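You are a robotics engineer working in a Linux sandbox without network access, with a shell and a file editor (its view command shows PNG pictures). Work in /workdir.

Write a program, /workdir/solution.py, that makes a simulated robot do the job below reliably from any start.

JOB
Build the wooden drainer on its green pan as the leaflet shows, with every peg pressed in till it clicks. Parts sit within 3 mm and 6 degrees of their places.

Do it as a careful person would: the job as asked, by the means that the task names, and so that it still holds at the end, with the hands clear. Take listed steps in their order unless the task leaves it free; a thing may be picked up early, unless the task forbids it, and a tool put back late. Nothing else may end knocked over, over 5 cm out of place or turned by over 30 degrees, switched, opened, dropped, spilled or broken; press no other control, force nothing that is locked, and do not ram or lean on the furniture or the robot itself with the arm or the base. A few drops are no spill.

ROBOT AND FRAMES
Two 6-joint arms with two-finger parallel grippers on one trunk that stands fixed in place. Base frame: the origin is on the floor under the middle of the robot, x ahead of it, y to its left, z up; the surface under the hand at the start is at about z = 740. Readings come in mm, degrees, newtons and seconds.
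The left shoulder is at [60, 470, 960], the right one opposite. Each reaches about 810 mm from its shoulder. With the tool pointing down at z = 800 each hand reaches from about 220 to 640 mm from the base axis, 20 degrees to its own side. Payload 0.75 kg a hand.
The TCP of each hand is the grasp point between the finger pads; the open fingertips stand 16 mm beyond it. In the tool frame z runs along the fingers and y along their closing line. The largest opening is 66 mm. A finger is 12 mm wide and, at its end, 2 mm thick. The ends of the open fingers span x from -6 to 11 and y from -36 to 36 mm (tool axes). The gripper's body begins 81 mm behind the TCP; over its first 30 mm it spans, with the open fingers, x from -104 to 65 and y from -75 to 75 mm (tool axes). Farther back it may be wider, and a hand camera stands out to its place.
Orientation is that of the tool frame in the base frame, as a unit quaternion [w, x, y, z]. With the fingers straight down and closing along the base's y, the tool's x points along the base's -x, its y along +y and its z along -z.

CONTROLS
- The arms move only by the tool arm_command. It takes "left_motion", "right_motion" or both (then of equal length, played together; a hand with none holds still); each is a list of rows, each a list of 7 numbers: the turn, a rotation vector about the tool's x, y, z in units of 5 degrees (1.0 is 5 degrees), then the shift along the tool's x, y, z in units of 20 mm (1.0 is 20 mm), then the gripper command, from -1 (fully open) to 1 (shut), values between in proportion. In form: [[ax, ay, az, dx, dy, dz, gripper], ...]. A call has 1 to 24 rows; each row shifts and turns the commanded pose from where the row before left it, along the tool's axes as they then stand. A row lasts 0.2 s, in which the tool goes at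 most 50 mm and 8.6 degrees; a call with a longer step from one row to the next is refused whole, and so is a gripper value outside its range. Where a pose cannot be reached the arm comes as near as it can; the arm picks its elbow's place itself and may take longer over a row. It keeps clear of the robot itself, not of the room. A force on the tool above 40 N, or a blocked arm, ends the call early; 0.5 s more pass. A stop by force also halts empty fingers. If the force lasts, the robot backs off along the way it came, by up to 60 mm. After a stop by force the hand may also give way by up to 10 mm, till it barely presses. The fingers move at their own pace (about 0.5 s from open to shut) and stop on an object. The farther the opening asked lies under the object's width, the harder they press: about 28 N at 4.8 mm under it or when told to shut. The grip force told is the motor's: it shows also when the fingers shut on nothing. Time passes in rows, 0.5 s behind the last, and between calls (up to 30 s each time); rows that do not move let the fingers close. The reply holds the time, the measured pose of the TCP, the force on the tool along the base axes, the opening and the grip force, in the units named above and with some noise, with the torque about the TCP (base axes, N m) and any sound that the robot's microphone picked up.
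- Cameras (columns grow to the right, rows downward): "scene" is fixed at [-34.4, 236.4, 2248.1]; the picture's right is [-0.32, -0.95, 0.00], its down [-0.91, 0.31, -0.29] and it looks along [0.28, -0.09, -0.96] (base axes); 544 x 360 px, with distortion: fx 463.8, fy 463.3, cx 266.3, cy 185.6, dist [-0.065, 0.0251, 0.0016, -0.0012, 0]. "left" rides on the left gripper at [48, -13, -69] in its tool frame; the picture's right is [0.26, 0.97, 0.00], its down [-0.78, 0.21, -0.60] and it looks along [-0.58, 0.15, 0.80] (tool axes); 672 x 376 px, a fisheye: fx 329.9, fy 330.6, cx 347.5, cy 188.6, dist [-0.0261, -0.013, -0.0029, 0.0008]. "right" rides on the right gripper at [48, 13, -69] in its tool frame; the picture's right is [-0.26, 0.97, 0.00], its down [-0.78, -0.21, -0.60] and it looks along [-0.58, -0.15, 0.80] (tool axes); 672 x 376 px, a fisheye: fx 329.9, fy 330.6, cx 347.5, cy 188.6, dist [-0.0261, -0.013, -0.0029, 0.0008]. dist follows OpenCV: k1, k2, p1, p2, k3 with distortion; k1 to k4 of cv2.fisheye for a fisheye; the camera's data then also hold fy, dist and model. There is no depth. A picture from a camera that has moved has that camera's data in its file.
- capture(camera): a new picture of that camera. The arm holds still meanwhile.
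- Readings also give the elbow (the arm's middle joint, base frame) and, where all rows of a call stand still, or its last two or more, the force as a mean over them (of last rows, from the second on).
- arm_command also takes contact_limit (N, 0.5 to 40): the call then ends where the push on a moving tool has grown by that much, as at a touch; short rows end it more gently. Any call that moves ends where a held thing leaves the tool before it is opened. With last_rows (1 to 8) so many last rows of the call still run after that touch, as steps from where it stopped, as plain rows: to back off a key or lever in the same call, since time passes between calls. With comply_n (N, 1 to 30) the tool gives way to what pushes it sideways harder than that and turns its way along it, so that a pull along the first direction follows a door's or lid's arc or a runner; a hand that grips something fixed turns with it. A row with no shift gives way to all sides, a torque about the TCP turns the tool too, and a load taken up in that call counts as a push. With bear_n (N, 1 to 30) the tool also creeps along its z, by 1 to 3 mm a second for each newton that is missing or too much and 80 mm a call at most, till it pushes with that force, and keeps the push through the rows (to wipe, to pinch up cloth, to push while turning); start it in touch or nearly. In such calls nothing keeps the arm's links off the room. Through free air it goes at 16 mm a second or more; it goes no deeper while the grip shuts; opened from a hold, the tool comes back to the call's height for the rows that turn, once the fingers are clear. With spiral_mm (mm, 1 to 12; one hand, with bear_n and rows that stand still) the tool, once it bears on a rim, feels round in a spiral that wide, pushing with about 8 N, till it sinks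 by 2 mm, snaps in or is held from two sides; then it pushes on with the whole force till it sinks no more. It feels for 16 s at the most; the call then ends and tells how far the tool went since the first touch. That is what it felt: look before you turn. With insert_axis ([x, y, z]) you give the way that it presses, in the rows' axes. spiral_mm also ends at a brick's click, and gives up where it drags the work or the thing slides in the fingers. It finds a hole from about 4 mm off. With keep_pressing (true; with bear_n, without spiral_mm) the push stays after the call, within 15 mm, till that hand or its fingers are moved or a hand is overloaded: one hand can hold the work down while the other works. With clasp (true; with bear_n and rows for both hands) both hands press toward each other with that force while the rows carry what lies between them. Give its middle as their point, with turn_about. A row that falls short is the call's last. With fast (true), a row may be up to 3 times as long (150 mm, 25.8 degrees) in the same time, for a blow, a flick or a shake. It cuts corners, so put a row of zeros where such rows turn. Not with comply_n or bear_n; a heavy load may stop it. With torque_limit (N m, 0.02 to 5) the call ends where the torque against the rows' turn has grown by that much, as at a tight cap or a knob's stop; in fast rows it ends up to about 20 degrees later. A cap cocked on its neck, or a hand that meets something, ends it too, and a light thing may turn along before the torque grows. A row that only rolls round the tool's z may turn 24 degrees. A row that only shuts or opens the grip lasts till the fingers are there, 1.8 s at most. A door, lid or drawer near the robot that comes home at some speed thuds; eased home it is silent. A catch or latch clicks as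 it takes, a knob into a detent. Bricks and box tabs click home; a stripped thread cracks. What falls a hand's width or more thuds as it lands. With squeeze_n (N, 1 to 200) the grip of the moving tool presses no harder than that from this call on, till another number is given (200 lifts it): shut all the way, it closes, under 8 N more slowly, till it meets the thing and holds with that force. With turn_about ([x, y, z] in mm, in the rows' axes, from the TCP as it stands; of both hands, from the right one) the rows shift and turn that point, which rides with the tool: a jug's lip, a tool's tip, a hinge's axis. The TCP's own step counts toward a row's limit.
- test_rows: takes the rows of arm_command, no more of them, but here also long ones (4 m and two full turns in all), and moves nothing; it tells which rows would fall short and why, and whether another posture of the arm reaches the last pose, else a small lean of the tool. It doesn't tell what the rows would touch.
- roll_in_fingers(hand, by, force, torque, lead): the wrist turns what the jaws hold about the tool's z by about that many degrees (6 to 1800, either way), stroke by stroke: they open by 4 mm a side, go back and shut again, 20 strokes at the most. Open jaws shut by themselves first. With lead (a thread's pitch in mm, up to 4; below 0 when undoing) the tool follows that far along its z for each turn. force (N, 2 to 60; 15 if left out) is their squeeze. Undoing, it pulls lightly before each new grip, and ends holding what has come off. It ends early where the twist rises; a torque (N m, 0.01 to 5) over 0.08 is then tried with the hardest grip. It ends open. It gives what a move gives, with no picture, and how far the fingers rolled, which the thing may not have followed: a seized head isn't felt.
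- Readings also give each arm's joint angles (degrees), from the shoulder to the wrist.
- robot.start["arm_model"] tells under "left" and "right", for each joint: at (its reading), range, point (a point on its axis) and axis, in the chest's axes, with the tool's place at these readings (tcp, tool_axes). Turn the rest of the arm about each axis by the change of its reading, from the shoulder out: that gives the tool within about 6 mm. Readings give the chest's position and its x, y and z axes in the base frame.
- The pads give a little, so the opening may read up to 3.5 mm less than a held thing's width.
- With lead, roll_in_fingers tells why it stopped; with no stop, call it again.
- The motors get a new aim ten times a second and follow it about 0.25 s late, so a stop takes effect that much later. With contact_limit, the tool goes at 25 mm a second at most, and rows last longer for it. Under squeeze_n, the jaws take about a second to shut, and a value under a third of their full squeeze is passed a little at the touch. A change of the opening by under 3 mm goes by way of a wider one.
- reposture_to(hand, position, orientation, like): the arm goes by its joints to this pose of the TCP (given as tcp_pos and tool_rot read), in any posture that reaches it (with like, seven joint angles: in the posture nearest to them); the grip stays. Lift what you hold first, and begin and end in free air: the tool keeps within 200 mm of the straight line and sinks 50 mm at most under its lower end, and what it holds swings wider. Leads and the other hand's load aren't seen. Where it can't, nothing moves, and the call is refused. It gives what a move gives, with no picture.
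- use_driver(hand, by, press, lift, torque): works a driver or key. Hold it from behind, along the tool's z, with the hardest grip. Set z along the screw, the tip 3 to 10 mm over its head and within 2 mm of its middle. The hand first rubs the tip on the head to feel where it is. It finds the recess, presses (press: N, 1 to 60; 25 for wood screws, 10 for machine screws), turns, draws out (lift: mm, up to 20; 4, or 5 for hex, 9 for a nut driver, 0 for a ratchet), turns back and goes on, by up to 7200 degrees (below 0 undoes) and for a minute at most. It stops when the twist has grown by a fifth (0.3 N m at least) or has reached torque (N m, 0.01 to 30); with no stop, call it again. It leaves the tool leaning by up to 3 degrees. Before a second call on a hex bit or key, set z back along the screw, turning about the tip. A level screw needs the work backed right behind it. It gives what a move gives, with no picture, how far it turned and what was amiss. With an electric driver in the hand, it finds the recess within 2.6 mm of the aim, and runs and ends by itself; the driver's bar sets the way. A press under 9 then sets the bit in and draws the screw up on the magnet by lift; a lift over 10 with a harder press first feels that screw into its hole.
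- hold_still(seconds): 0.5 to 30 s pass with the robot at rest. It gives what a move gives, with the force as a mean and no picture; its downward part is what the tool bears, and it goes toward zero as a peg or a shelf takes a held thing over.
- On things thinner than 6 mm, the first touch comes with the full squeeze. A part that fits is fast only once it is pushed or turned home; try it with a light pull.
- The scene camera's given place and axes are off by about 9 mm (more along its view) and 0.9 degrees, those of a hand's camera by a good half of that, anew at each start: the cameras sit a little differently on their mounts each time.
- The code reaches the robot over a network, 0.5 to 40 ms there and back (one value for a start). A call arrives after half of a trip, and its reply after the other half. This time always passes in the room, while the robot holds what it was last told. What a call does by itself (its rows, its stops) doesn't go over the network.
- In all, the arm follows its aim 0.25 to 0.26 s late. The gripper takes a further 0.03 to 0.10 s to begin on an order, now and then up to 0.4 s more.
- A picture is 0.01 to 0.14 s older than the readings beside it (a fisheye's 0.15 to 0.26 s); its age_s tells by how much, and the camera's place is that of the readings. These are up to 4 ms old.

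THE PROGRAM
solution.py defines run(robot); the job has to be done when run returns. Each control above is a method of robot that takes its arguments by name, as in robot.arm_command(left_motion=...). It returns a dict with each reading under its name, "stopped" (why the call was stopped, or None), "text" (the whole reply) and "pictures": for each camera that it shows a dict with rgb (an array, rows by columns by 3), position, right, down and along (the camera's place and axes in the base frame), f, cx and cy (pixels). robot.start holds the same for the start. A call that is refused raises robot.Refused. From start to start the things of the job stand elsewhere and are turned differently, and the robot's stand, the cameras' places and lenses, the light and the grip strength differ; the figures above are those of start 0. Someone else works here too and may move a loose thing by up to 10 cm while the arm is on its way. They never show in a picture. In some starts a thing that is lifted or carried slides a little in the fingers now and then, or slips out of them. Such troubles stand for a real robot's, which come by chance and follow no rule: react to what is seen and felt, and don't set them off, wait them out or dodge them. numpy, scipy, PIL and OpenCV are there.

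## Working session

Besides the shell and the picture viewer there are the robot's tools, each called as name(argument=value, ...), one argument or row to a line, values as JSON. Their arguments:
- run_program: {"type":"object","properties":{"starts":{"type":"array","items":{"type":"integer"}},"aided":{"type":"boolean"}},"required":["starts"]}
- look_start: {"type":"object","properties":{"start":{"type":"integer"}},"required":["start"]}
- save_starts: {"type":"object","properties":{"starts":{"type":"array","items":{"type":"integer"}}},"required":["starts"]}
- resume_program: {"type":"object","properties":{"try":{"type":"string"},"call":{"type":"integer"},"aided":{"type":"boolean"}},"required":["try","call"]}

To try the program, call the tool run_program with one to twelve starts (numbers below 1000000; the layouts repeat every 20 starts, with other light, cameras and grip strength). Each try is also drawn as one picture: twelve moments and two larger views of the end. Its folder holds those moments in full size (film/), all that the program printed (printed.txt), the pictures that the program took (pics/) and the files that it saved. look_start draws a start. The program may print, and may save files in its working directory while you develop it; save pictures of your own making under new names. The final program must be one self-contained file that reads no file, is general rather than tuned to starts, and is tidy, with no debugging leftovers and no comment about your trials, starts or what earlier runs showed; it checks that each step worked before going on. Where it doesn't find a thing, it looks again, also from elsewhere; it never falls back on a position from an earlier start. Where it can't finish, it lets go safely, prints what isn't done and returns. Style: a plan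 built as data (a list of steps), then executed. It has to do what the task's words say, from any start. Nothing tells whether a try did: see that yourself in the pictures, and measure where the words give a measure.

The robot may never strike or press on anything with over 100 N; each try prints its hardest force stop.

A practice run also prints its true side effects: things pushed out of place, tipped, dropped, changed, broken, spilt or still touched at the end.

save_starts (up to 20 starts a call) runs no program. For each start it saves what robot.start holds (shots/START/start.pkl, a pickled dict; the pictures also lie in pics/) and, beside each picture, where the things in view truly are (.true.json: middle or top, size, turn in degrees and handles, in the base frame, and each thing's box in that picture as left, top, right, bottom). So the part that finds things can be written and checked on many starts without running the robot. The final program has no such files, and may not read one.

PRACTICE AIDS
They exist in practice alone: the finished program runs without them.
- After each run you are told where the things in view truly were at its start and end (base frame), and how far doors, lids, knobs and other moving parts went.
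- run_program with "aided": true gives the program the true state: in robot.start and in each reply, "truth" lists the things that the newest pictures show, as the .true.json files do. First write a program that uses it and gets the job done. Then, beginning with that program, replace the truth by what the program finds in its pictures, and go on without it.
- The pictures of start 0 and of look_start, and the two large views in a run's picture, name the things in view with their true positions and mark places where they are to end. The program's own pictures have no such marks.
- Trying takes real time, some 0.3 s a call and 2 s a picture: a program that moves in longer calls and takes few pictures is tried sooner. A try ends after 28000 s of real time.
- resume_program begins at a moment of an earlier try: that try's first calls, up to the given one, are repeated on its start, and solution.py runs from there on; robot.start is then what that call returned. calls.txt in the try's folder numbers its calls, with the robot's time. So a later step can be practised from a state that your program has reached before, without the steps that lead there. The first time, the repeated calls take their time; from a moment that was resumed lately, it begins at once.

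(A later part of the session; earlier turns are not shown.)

```bash
cd /workdir; wc -l src/*.py dev/*.py; cat src/a_geometry.py src/b_shapes.py
```

```text
   130 src/a_geometry.py
   214 src/b_shapes.py
   124 src/c_view.py
   130 src/d_belief.py
   161 src/e_arm.py
   177 src/f_fit.py
   178 src/g_scene.py
    83 src/h_grasps.py
   144 src/i_planner.py
     8 dev/build.py
   116 dev/cal.py
    29 dev/cal1.py
    20 dev/cal2.py
     7 dev/cal3.py
     7 dev/cal4.py
    19 dev/cal5.py
    11 dev/cam.py
    28 dev/det0.py
    32 dev/det1.py
    31 dev/det2.py
    54 dev/dims.py
    13 dev/drawing.py
    55 dev/ex_base.py
    42 dev/fing0.py
    23 dev/kin0.py
    27 dev/lib.py
    28 dev/plan0.py
    37 dev/rect.py
    11 dev/sheet.py
    17 dev/stiff.py
    13 dev/summ.py
    14 dev/top.py
    46 dev/truecam.py
    26 dev/x_survey.py
  2055 total
import itertools
from collections import namedtuple

import cv2
import numpy as np
from scipy.spatial.transform import Rotation


# ---------------------------------------------------------------- geometry
# Lengths are in mm and angles in degrees. A pose is a 4 x 4 matrix; a step is a
# small turn and shift (6 numbers). Most helpers also take stacks of them.

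RAD = np.pi / 180
EX, EY, EZ = np.eye(3)
DOWN = np.diag([-1.0, 1.0, -1.0])


class Trouble(Exception):
    """A step did not work out."""


def norm(v):
    return np.sqrt(np.einsum("...i,...i", v, v))


def unit(v):
    v = np.asarray(v, float)
    return v / (norm(v)[..., None] + 1e-12)


def wrap(angle, period=360.0):
    return (angle + period / 2) % period - period / 2


def skew(v):
    return np.cross(np.eye(3), np.asarray(v)[..., None, :])


def turn(vector):
    vector = np.asarray(vector, float)
    if vector.ndim == 1:
        return cv2.Rodrigues(vector * RAD)[0]
    return Rotation.from_rotvec(vector.reshape(-1, 3) * RAD).as_matrix().reshape(vector.shape + (3,))


def turn_of(matrix):
    return Rotation.from_matrix(matrix[..., :3, :3]).as_rotvec(degrees=True)


def turn_about(axis, angle):
    i, j = (axis + 1) % 3, (axis + 2) % 3
    out = np.zeros(np.shape(angle) + (3, 3))
    out[..., axis, axis] = 1
    out[..., i, i] = out[..., j, j] = np.cos(np.radians(angle))
    out[..., j, i] = np.sin(np.radians(angle))
    out[..., i, j] = -out[..., j, i]
    return out


def rx(angle):
    return turn_about(0, angle)


def ry(angle):
    return turn_about(1, angle)


def rz(angle):
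    return turn_about(2, angle)


def pose(rotation=np.eye(3), position=(0, 0, 0)):
    out = np.zeros(np.broadcast_shapes(np.shape(rotation)[:-2], np.shape(position)[:-1]) + (4, 4))
    out[..., :3, :3], out[..., :3, 3], out[..., 3, 3] = rotation, position, 1
    return out


def at(x, y, z):
    return pose(position=(x, y, z))


def inverse(frame):
    back = np.swapaxes(frame[..., :3, :3], -1, -2)
    return pose(back, -(back @ frame[..., :3, 3:])[..., 0])


def apply(frame, points):
    points = np.asarray(points, float)
    turned = points @ np.swapaxes(frame[..., :3, :3], -1, -2)
    return turned + (frame[..., :3, 3] if points.ndim == 1 else frame[..., None, :3, 3])


def shifted(frame, offset):
    return pose(frame[..., :3, :3], frame[..., :3, 3] + offset)


def stepped(step):
    return pose(turn(step[..., :3]), step[..., 3:])


def step_of(frame):
    return np.concatenate([turn_of(frame), frame[..., :3, 3]], -1)


def adjoint(frame):
    """Maps a step in the frame's own axes to the same motion in the outer axes."""
    out = np.zeros((6, 6))
    out[:3, :3] = out[3:, 3:] = frame[:3, :3]
    out[3:, :3] = skew(frame[:3, 3]) @ frame[:3, :3] * RAD
    return out


def heading(v):
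    return np.degrees(np.arctan2(v[..., 1], v[..., 0]))


def angle_between(a, b):
    return np.degrees(np.arccos(np.clip((unit(a) * unit(b)).sum(-1), -1, 1)))


def swing(a, b):
    """The shortest rotation that takes direction a to direction b."""
    return turn(unit(np.cross(a, b)) * angle_between(a, b))


def lattice(low, high, spacing):
    """Points on the surface of a box."""
    axes = [np.linspace(a, b, int(np.ceil((b - a) / spacing)) + 1) for a, b in zip(low, high)]
    points = np.stack(np.meshgrid(*axes), -1).reshape(-1, 3)
    return points[(np.isclose(points, low) | np.isclose(points, high)).any(1)]
# ---------------------------------------------------------------- shapes

PEG_RADIUS, PEG_ROUND = 6.0, 3.0


class Shape:
    """A body as sampled edges, to match with pictures, and as solids, to hide things."""

    def __init__(self, name, size, tint=None):
        self.name, self.half, self.tint = name, np.array(size) / 2, tint
        self.boxes, self.round, self.holes, self.corner = [], False, (), 0.0
        self.samples = np.zeros((0, 8))

    def path(self, corners, weight=1.0, dark=0.0, spacing=2.0):
        """Adds edges; with dark, their left side (seen from outside) is the darker one."""
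        corners = np.asarray(corners, float)
        for a, b in zip(corners, corners[1:]):
            n = int(norm(b - a) / spacing + 0.77) or 1
            rows = np.zeros((n, 8))
            rows[:, :3] = a + np.outer((np.arange(n) + 0.5) / n, b - a)
            rows[:, 3:] = *(b - a) / n, weight, dark
            self.samples = np.vstack([self.samples, rows])

    def ring(self, x, y, z, radius, weight=1.0, dark=0.0):
        a = np.linspace(0, 2 * np.pi, 25)
        self.path(np.c_[x + radius * np.cos(a), y + radius * np.sin(a), z + 0 * a], weight, dark)

    def outline(self, half_x, half_y, z, radius, weight=1.0):
        corners = []
        for k, (sx, sy) in enumerate([(1, 1), (-1, 1), (-1, -1), (1, -1)]):
            for a in np.linspace(k, k + 1, 4) * np.pi / 2:
                corners.append((sx * (half_x - radius) + radius * np.cos(a),
                                sy * (half_y - radius) + radius * np.sin(a), z))
        self.path(corners + corners[:1], weight)

    def prism(self, profile, y0, y1, weight=1.0):
        for y in (y0, y1):
            self.path([(x, y, z) for x, z in profile + profile[:1]], weight)
        for x, z in profile:
            self.path([(x, y0, z), (x, y1, z)], weight)

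    def solid(self, low, high):
        self.boxes.append((np.minimum(low, high), np.maximum(low, high)))

    def rib(self, x, y, half_x, half_y, z0, z1, weight):
        self.solid((x - half_x, y - half_y, z0), (x + half_x, y + half_y, z1))
        profile = [(x - half_x, z0), (x + half_x, z0), (x + half_x, z1), (x - half_x, z1)]
        self.prism(profile, y - half_y, y + half_y, weight)

    def edges(self, eye):
        """Rows of point, tangent, weight and dark side, for a viewer at eye."""
        if self.round:
            return peg_outline(self.half[2], eye)
        parts = [self.samples]
        for quarter in itertools.product((-1, 1), (-1, 1)) if self.corner else ():
            centre = (self.half[:2] - self.corner) * quarter
            rows = flanks(centre, self.corner, self.half[2] - 3, eye)
            parts.append(rows[((rows[:, :2] - centre) * quarter > 0).all(1)])
        return np.vstack(parts)

    def core(self):
        """Points inside the body."""
        boxes = self.boxes or [(-self.half * EZ, self.half * EZ)]
        return np.vstack([lattice(np.minimum(a + 3, (a + b) / 2), np.maximum(b - 3, (a + b) / 2), 15) for a, b in boxes])

    def hides(self, eye, points, slack=0.25):
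        """Which of the points a viewer at eye cannot see for this body."""
        ray = points - eye
        per_mm = 1 / np.where(abs(ray) < 1e-9, 1e-9, ray)

        def meets(enter, leave):
            return (enter < leave) & (enter < 1) & (leave > 0)

        def meets_box(low, high):
            a, b = ((low - eye) * per_mm).T, ((high - eye) * per_mm).T
            return meets(np.maximum.reduce(list(np.minimum(a, b))), np.minimum.reduce(list(np.maximum(a, b))))

        hidden = np.zeros(len(points), bool)
        if not meets_box(-self.half, self.half).any():
            return hidden
        for low, high in self.boxes:
            hidden |= meets_box(low + slack, high - slack)
        if self.round:
            square = (ray[:, :2] ** 2).sum(1) + 1e-9
            middle = -ray[:, :2] @ eye[:2] / square
            half = np.sqrt(np.maximum(middle ** 2 - (eye[:2] @ eye[:2] - (PEG_RADIUS - slack) ** 2) / square, 0))
            a, b = ((k * (self.half[2] - PEG_ROUND) - eye[2]) * per_mm[:, 2] for k in (-1, 1))
            hidden |= meets(np.maximum(middle - half, np.minimum(a, b)), np.minimum(middle + half, np.maximum(a, b)))
        return hidden


def flanks(centre, radius, half_length, eye):
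    """The two lines where an upright cylinder curves out of sight, as edge samples."""
    aside = eye[:2] - centre
    graze = np.arccos(min(1.0, radius / (norm(aside) + 1e-9)))
    angles = np.repeat(np.arctan2(aside[1], aside[0]) + np.array([-graze, graze]), int(half_length))
    rows = np.tile([*centre, 0, 0, 0, 2, 1, 0.0], (len(angles), 1))
    rows[:, :2] += radius * np.c_[np.cos(angles), np.sin(angles)]
    rows[:, 2] = np.tile(np.linspace(1 - half_length, half_length - 1, int(half_length)), 2)
    return rows


def peg_outline(half_length, eye):
    """The outline of a peg with rounded ends, as edge samples."""
    shank = half_length - PEG_ROUND
    parts = [flanks((0, 0), PEG_RADIUS, shank, eye)]
    a = np.arange(24) * np.pi / 12
    outward, along = np.c_[np.cos(a), np.sin(a), 0 * a], np.c_[-np.sin(a), np.cos(a), 0 * a]
    for sign in (-1, 1):
        centres = outward * (PEG_RADIUS - PEG_ROUND) + sign * shank * EZ
        normals = unit(np.cross(along, centres - eye))
        normals *= np.sign((normals * outward).sum(1))[:, None]
        rows = np.c_[centres + PEG_ROUND * normals, 1.4 * along, 2 + 0 * a, 0 * a]
        parts.append(rows[normals[:, 2] * sign > 0])
    return np.vstack(parts)


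# ---------------------------------------------------------------- the kit
# Each part has its origin in its middle, x along its length and z up as built.

TABLE, MAT = 740.0, 8.0
PAN_FLOOR = -3.0
BEARERS_X, POT_X, RAILS_X = (-130.0, 60.0), 133.0, -35.0
RAIL_PITCH, BEARER_NOTCH, RAIL_NOTCH = 62.0, 10.0, 8.0
HOLE_DEPTH = 16.0
POT_WALL = 2.5

# Tints are ranges of log(red / blue) and of log(red * blue / green ** 2).
LIGHT_WOOD, DARK_WOOD = ((0.36, -0.2), (0.9, -0.04)), ((0.42, -0.02), (1.0, 0.15))
GREEN, CREAM = ((-0.4, -0.6), (0.2, -0.17)), ((-0.05, -0.12), (0.38, 0.05))


def pan_shape():
    shape = Shape("pan", (350, 204, 14), GREEN)
    shape.outline(174.2, 100.6, 6, 10.4)
    shape.outline(173.4, 100.4, -5, 10.4, 0.5)
    shape.solid((-171, -98, -7), (171, 98, PAN_FLOOR))
    for k in (-1, 1):
        shape.solid((k * 172, -97, -7), (k * 174, 97, 6))
        shape.solid((-170, k * 98.5, -7), (170, k * 100.5, 6))
        ribs = [(x, k * 90.75, 6, 1.2) for x in BEARERS_X] + [(POT_X, k * 57.8, 20, 1.2)]
        for j in (-1, 1):
            ribs += [(x + j * 11.8, k * 55, 1.2, 12) for x in BEARERS_X] + [(POT_X + j * 31, k * 34.3, 1.2, 12)]
        for rib in ribs:
            shape.rib(*rib, PAN_FLOOR, PAN_FLOOR + 6, 0.5)
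    return shape


def bar_shape(name, size, tint, notches, notch_width, notch_depth, notch_side, holes=()):
    shape = Shape(name, size, tint)
    x, y, z = shape.half * (1, 1, notch_side)
    bed = z - notch_side * notch_depth
    profile, ends = [(x, z), (x, -z), (-x, -z), (-x, z)], [-x]
    for middle in notches:
        a, b = middle - notch_width / 2, middle + notch_width / 2
        profile += [(a, z), (a, bed), (b, bed), (b, z)]
        ends += [a, b]
    shape.prism(profile, -y, y)
    shape.solid((-x, -y, -z), (x, y, bed))
    for a, b in zip(ends[::2], ends[1::2] + [x]):
        shape.solid((a, -y, -z), (b, y, z))
    shape.holes = holes
    for hole in holes:
        shape.ring(hole, 0, abs(z), 6.2, 2, 1)
    return shape


def pot_shape():
    shape = Shape("pot", (110, 56, 85), CREAM)
    x, y, z = shape.half
    shape.corner = 4.6
    shape.outline(x, y, z, shape.corner)
    shape.outline(x - POT_WALL, y - POT_WALL, z, 2, 0.7)
    shape.outline(x, y, 1.5 - z, shape.corner)
    shape.solid((2 - x, 2 - y, -z), (x - 2, y - 2, POT_WALL - z))
    for k in (-1, 1):
        shape.solid((k * (x - POT_WALL), 2 - y, -z), (k * (x - 0.5), y - 2, z - 0.5))
        shape.solid((2 - x, k * (y - POT_WALL), -z), (x - 2, k * (y - 0.5), z - 0.5))
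    return shape


def divider_shape():
    shape = Shape("divider", (49, 4, 100), GREEN)
    (x, y, z), radius = shape.half, 11.8
    arc = [(x - radius + radius * np.cos(a), z - radius + radius * np.sin(a)) for a in np.linspace(0, np.pi / 2, 5)]
    half = [(x, 14 - z)] + arc
    for face in (-y, y):
        shape.path([(u, face, v) for u, v in half] + [(-u, face, v) for u, v in half[::-1]])
    shape.solid((-x, -y, -z), (x, y, z - 7))
    shape.solid((-18, -y, -z), (18, y, z))
    return shape


def peg_shape(name, length, tint):
    shape = Shape(name, (2 * PEG_RADIUS, 2 * PEG_RADIUS, length), tint)
    shape.round = True
    return shape


def stand_shape():
    shape = Shape("peg stand", (140, 230, 28))
    shape.solid(-shape.half, shape.half)
    return shape


PAN, POT, DIVIDER, STAND = pan_shape(), pot_shape(), divider_shape(), stand_shape()
BEARER = bar_shape("bearer", (176, 18, 26), LIGHT_WOOD, (-RAIL_PITCH, 0, RAIL_PITCH), 21, BEARER_NOTCH, 1)
PLATE_RAIL = bar_shape("plate rail", (250, 20, 24), LIGHT_WOOD, (-95, 95), 19, RAIL_NOTCH, -1, (-72, -36, 0, 36, 72))
GLASS_RAIL = bar_shape("glass rail", (250, 20, 24), DARK_WOOD, (-95, 95), 19, RAIL_NOTCH, -1, (-72, 0, 72))
SHORT_PEG, TALL_PEG = peg_shape("short peg", 76, LIGHT_WOOD), peg_shape("tall peg", 125, DARK_WOOD)

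ON_STAND = ([(SHORT_PEG, at(x, 46 * k, SHORT_PEG.half[2])) for x in (-48, 0) for k in range(2, -3, -1)]
            + [(TALL_PEG, at(48, 46 * k, TALL_PEG.half[2])) for k in range(2, -1, -1)]
            + [(DIVIDER, pose(rz(-90), (157, 62, DIVIDER.half[2])))])
```

```bash
cd /workdir; cat src/c_view.py src/d_belief.py
```

```text
# ---------------------------------------------------------------- pictures

FINGER_HULLS = [
    [(9, 0, 16), (-1, 0, 15), (19, 5, -37), (18.5, 24.5, -35), (-19, 5, -34), (-19, 24, -34)],
    [(x, y, z) for x, z in ((17, -33), (21, -37), (26, -43), (27, -51), (22, -58), (4, -62)) for y in (6, 33)],
    [(x, y, z) for x, z in ((4, -34), (-19, -34), (-30, -66), (20, -66)) for y in (5, 40)],
]
BINS = 8


def camera_pose(data):
    u, _, v = np.linalg.svd(np.array([data["right"], data["down"], data["along"]], float).T)
    return pose(u @ v, data["position"])


class View:
    """One picture with its lens; eye is the frame of the camera that took it."""

    def __init__(self, eye, data):
        self.eye, self.data = eye, data
        self.rgb = cv2.GaussianBlur(np.asarray(data["rgb"], np.float32), (0, 0), 0.7)
        self.height, self.width = self.rgb.shape[:2]
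        self.clear = np.zeros((self.height, self.width), np.uint8)
        self.clear[3:-3, 3:-3] = 1
        self.fisheye = data.get("model") == "fisheye"
        if self.fisheye:
            v, u = np.mgrid[:self.height, :self.width]
            self.clear[np.hypot(u - data["cx"], v - data["cy"]) > data["f"]] = 0
        self.maps = {}

    def project(self, points):
        """Pixels of points given in the camera's frame."""
        x, y, z = points[..., 0], points[..., 1], points[..., 2]
        k = self.data["dist"]
        if self.fisheye:
            r = np.hypot(x, y) + 1e-9
            t = np.minimum(np.arctan2(r, z), 1.5)
            s = t * t
            scale = t * (1 + s * (k[0] + s * (k[1] + s * (k[2] + s * k[3])))) / r
            x, y = x * scale, y * scale
        else:
            x, y = x / z, y / z
            s = x * x + y * y
            scale = 1 + s * (k[0] + s * (k[1] + s * k[4]))
            x, y = (x * scale + 2 * k[2] * x * y + k[3] * (s + 2 * x * x),
                    y * scale + 2 * k[3] * x * y + k[2] * (s + 2 * y * y))
        return np.stack([self.data["cx"] + self.data["f"] * x, self.data["cy"] + self.data["fy"] * y], -1)

    def pixels(self, uv):
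        return (np.clip(uv[..., 1] + 0.5, 0, self.height - 1).astype(int),
                np.clip(uv[..., 0] + 0.5, 0, self.width - 1).astype(int))

    def shows(self, uv):
        return self.clear[self.pixels(uv)] > 0

    def colours(self, uv):
        uv = np.asarray(uv, np.float32)
        return cv2.remap(self.rgb, uv[..., 0], uv[..., 1], cv2.INTER_CUBIC, borderMode=cv2.BORDER_REPLICATE)

    def cover(self, corners, margin=4):
        """Marks the convex body with these corners (camera frame) as hiding what lies behind it."""
        share = np.linspace(0, 1, 5)[:, None, None, None]
        points = (corners[:, None] * share + corners[None] * (1 - share)).reshape(-1, 3)
        points = points[points[:, 2] > 0.15 * norm(points)]
        if len(points) > 2:
            hull = cv2.convexHull(np.round(self.project(points)).astype(np.int32))
            cv2.fillConvexPoly(self.clear, hull, 0)
            cv2.polylines(self.clear, [hull], True, 0, 2 * margin)

    def edge_map(self, reach):
        """For each edge direction, how clear an edge lies within about reach pixels."""
        if 0 not in self.maps:
            gx, gy = (cv2.Scharr(self.rgb, -1, *d) / 32 for d in ((1, 0), (0, 1)))
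            level = cv2.GaussianBlur(self.rgb.mean(2), (0, 0), 2)
            layers = []
            for a in np.arange(BINS) * np.pi / BINS:
                c, s = float(np.cos(a)), float(np.sin(a))
                along = np.zeros((7, 7), np.float32)
                for t in np.linspace(-2.5, 2.5, 11):
                    along[round(3 + t * c), round(3 - t * s)] += 1 / 11
                across = norm(cv2.filter2D(gx * c + gy * s, -1, along))
                layers.append(clarity(across - 0.7 * cv2.filter2D(norm(gy * c - gx * s), -1, along), level))
            self.maps[0] = np.array(layers) * self.clear
        if reach not in self.maps:
            disc = cv2.getStructuringElement(cv2.MORPH_ELLIPSE, (2 * reach - 1, 2 * reach - 1))
            layers = [cv2.GaussianBlur(cv2.dilate(m, disc), (0, 0), 0.6 * reach) for m in self.maps[0]]
            size = (8 * reach + 9,) * 2
            self.maps[reach] = np.array([m - 0.7 * cv2.blur(m, size) for m in layers]) * self.clear
        return self.maps[reach]

    def edges_near(self, uv, normals, dark, reach, most=4):
        """Offsets along the normals of the clearest edges, and how clear they are."""
        steps = np.arange(-2 * reach - 2, 2 * reach + 3) / 2
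        line = uv[:, None] + steps[None, :, None] * normals[:, None]
        aside = 1.5 * normals[:, None, ::-1] * (1, -1)
        one, middle, two = (self.colours(line + k * aside) for k in (-1, 0, 1))
        profile = (one + middle + two) / 3
        slope = profile[:, 2:] - profile[:, :-2]
        size = norm(slope)
        a, b, c = size[:, :-2], size[:, 1:-1], size[:, 2:]
        clear = clarity(b - 0.7 * norm(one - two)[:, 2:-2] / 3, profile[:, 2:-2].mean(2))
        clear *= (b > a) & (b >= c) & self.shows(line[:, 2:-2])
        clear *= slope[:, 1:-1].sum(2) * dark[:, None] <= 0
        clear *= np.minimum(1, 2 * b / (cv2.dilate(b, np.ones((1, 13), np.uint8)) + 1e-6)) ** 2
        offsets = steps[2:-2] + 0.25 * (a - c) / np.minimum(a - 2 * b + c, -1e-6)
        best = np.argsort(-clear, axis=1)[:, :most]
        clear = np.take_along_axis(clear, best, 1)
        return np.where(clear > 0, np.take_along_axis(offsets, best, 1), 0), clear


def clarity(slope, level):
    ratio = np.maximum(slope, 0) / (2.0 + 0.035 * level)
    return ratio ** 2 / (1 + ratio ** 2)


def direction_bins(normals):
    return np.round(np.arctan2(normals[..., 1], normals[..., 0]) * BINS / np.pi).astype(int) % BINS


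def match(offsets, clear, blur):
    """Weighs the candidate edges by their nearness: the mean offset and the trust in it."""
    odds = clear * np.exp(-0.5 * (offsets / blur) ** 2)
    total = odds.sum(1)
    return (odds * offsets).sum(1) / (total + 1e-9), total / (total + 0.15)
# ---------------------------------------------------------------- kinematics
# Poses here are measured from the arm's shoulder.

SHOULDERS = {"left": (60.0, 470.0, 960.0), "right": (60.0, -470.0, 960.0)}
UPPER_ARM, FOREARM, HAND = np.array([59.6, 0.0, 300.0]), 300.0, 199.8
JOINT_LOW = np.array([-100.0, -60.0, 34.0, -168.0, 14.0, -168.0])
JOINT_HIGH = np.array([100.0, 64.0, 165.0, 168.0, 120.0, 168.0])


def chain(joints):
    """The frames of upper arm, forearm, wrist and tool."""
    waist, shoulder, elbow, roll, bend, spin = np.moveaxis(np.asarray(joints, float), -1, 0)
    upper = pose(rz(waist) @ ry(shoulder))
    fore = upper @ pose(ry(elbow - 90) @ rx(roll), UPPER_ARM)
    wrist = fore @ pose(ry(bend) @ rx(spin), FOREARM * EX)
    return upper, fore, wrist, wrist @ pose(ry(90), HAND * EX)


def joints_for(tool):
    """The joint angles that reach a tool pose, or a stretched arm that points there."""
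    wrist = tool[..., :3, 3] - HAND * tool[..., :3, 2]
    upper, span = norm(UPPER_ARM), norm(wrist)

    def corner(near, far):
        return np.degrees(np.arccos(np.clip((near ** 2 + span ** 2 - far ** 2) / (2 * near * span), -1, 1)))

    waist, lean = heading(wrist), angle_between(wrist, EZ)
    shoulder = lean - corner(upper, FOREARM) - angle_between(UPPER_ARM, EZ)
    pitch = lean + corner(FOREARM, upper)
    hand = ry(90 - pitch) @ rz(-waist) @ tool[..., :3, :3] @ ry(-90)
    wrist_angles = np.degrees([np.arctan2(hand[..., 1, 0], -hand[..., 2, 0]), np.arccos(np.clip(hand[..., 0, 0], -1, 1)),
                               np.arctan2(hand[..., 0, 1], hand[..., 0, 2])])
    return np.stack([waist, shoulder, pitch - shoulder, *wrist_angles], -1)


def joint_slopes(joints):
    """The tool's step, in its own axes, for one degree of each joint."""
    upper, fore, wrist, tool = chain(joints)
    axes = np.array([EZ, upper[:3, 1], upper[:3, 1], fore[:3, 0], fore[:3, 1], wrist[:3, 0]])
    levers = tool[:3, 3] - np.array([link[:3, 3] for link in (upper, upper, fore, fore, wrist, wrist)])
    return np.c_[axes @ tool[:3, :3], np.cross(axes, levers) @ tool[:3, :3] * RAD].T


def joint_room(joints):
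    return np.minimum(joints - JOINT_LOW, JOINT_HIGH - joints).min(-1)


# ---------------------------------------------------------------- belief

class Belief:
    """One Kalman filter over the errors of all frames: arms, cameras and things."""

    def __init__(self):
        self.frames, self.cov = [], np.zeros((0, 0))

    def add(self, frame):
        self.frames.append(frame)
        self.cov = np.pad(self.cov, (0, 6))
        return slice(len(self.cov) - 6, len(self.cov))

    def relative(self, viewer, frame):
        """The frame as seen from the viewer: its pose, its slope over all errors and its covariance."""
        world = frame.world()
        slope = adjoint(inverse(world)) @ (frame.slope() - viewer.slope())
        return inverse(viewer.world()) @ world, slope, slope @ self.cov @ slope.T

    def fuse(self, viewer, frame, measured, info, pull, floor):
        """Takes in a measured relative pose, with its information, the pull left at it and its least error."""
        total = np.zeros(len(self.cov))
        for _ in range(4):
            expected, slope, cov = self.relative(viewer, frame)
            gain = self.cov @ slope.T @ np.linalg.inv(np.eye(6) + info @ (cov + floor))
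            steps = gain @ (pull + info @ (step_of(inverse(expected) @ measured) + slope @ total)) - total
            total += steps
            for each in self.frames:
                each.correct(steps[each.index])
            if abs(steps).max() < 0.5:
                break
        self.cov -= gain @ info @ (slope @ self.cov)
        self.cov = (self.cov + self.cov.T) / 2


class Frame:
    """An uncertain pose that rides on its parent."""

    def __init__(self, belief, parent, local, sigma):
        self.belief, self.index = belief, belief.add(self)
        self.put(parent, local, sigma)

    def put(self, parent, local, sigma):
        self.parent, self.local = parent, local
        self.doubt(sigma, keep=0.0)

    def doubt(self, sigma, keep=1.0):
        cov = self.belief.cov
        cov[self.index] *= keep
        cov[:, self.index] *= keep
        cov[self.index, self.index] += np.diag(np.square(sigma))

    def world(self):
        return self.parent.world() @ self.local if self.parent else self.local

    def slope(self):
        slope = self.parent.slope() if self.parent else np.zeros((6, len(self.belief.cov)))
        slope[:, self.index] = adjoint(self.world()) @ self.own_slope()
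        return slope

    def own_slope(self):
        return np.eye(6)

    def correct(self, step):
        self.local = self.local @ stepped(step)

    def rides_on(self, frame):
        return self is frame or (self.parent is not None and self.parent.rides_on(frame))


class Linkage(Frame):
    """The tool as the joints place it; its errors are the offsets of their readings."""

    def __init__(self, belief, parent, sigma):
        super().__init__(belief, parent, pose(), sigma)
        self.joints, self.offsets = np.zeros(6), np.zeros(6)

    def own_slope(self):
        return joint_slopes(self.joints + self.offsets)

    def correct(self, step):
        self.offsets = self.offsets + step
        self.local = chain(self.joints + self.offsets)[-1]
```

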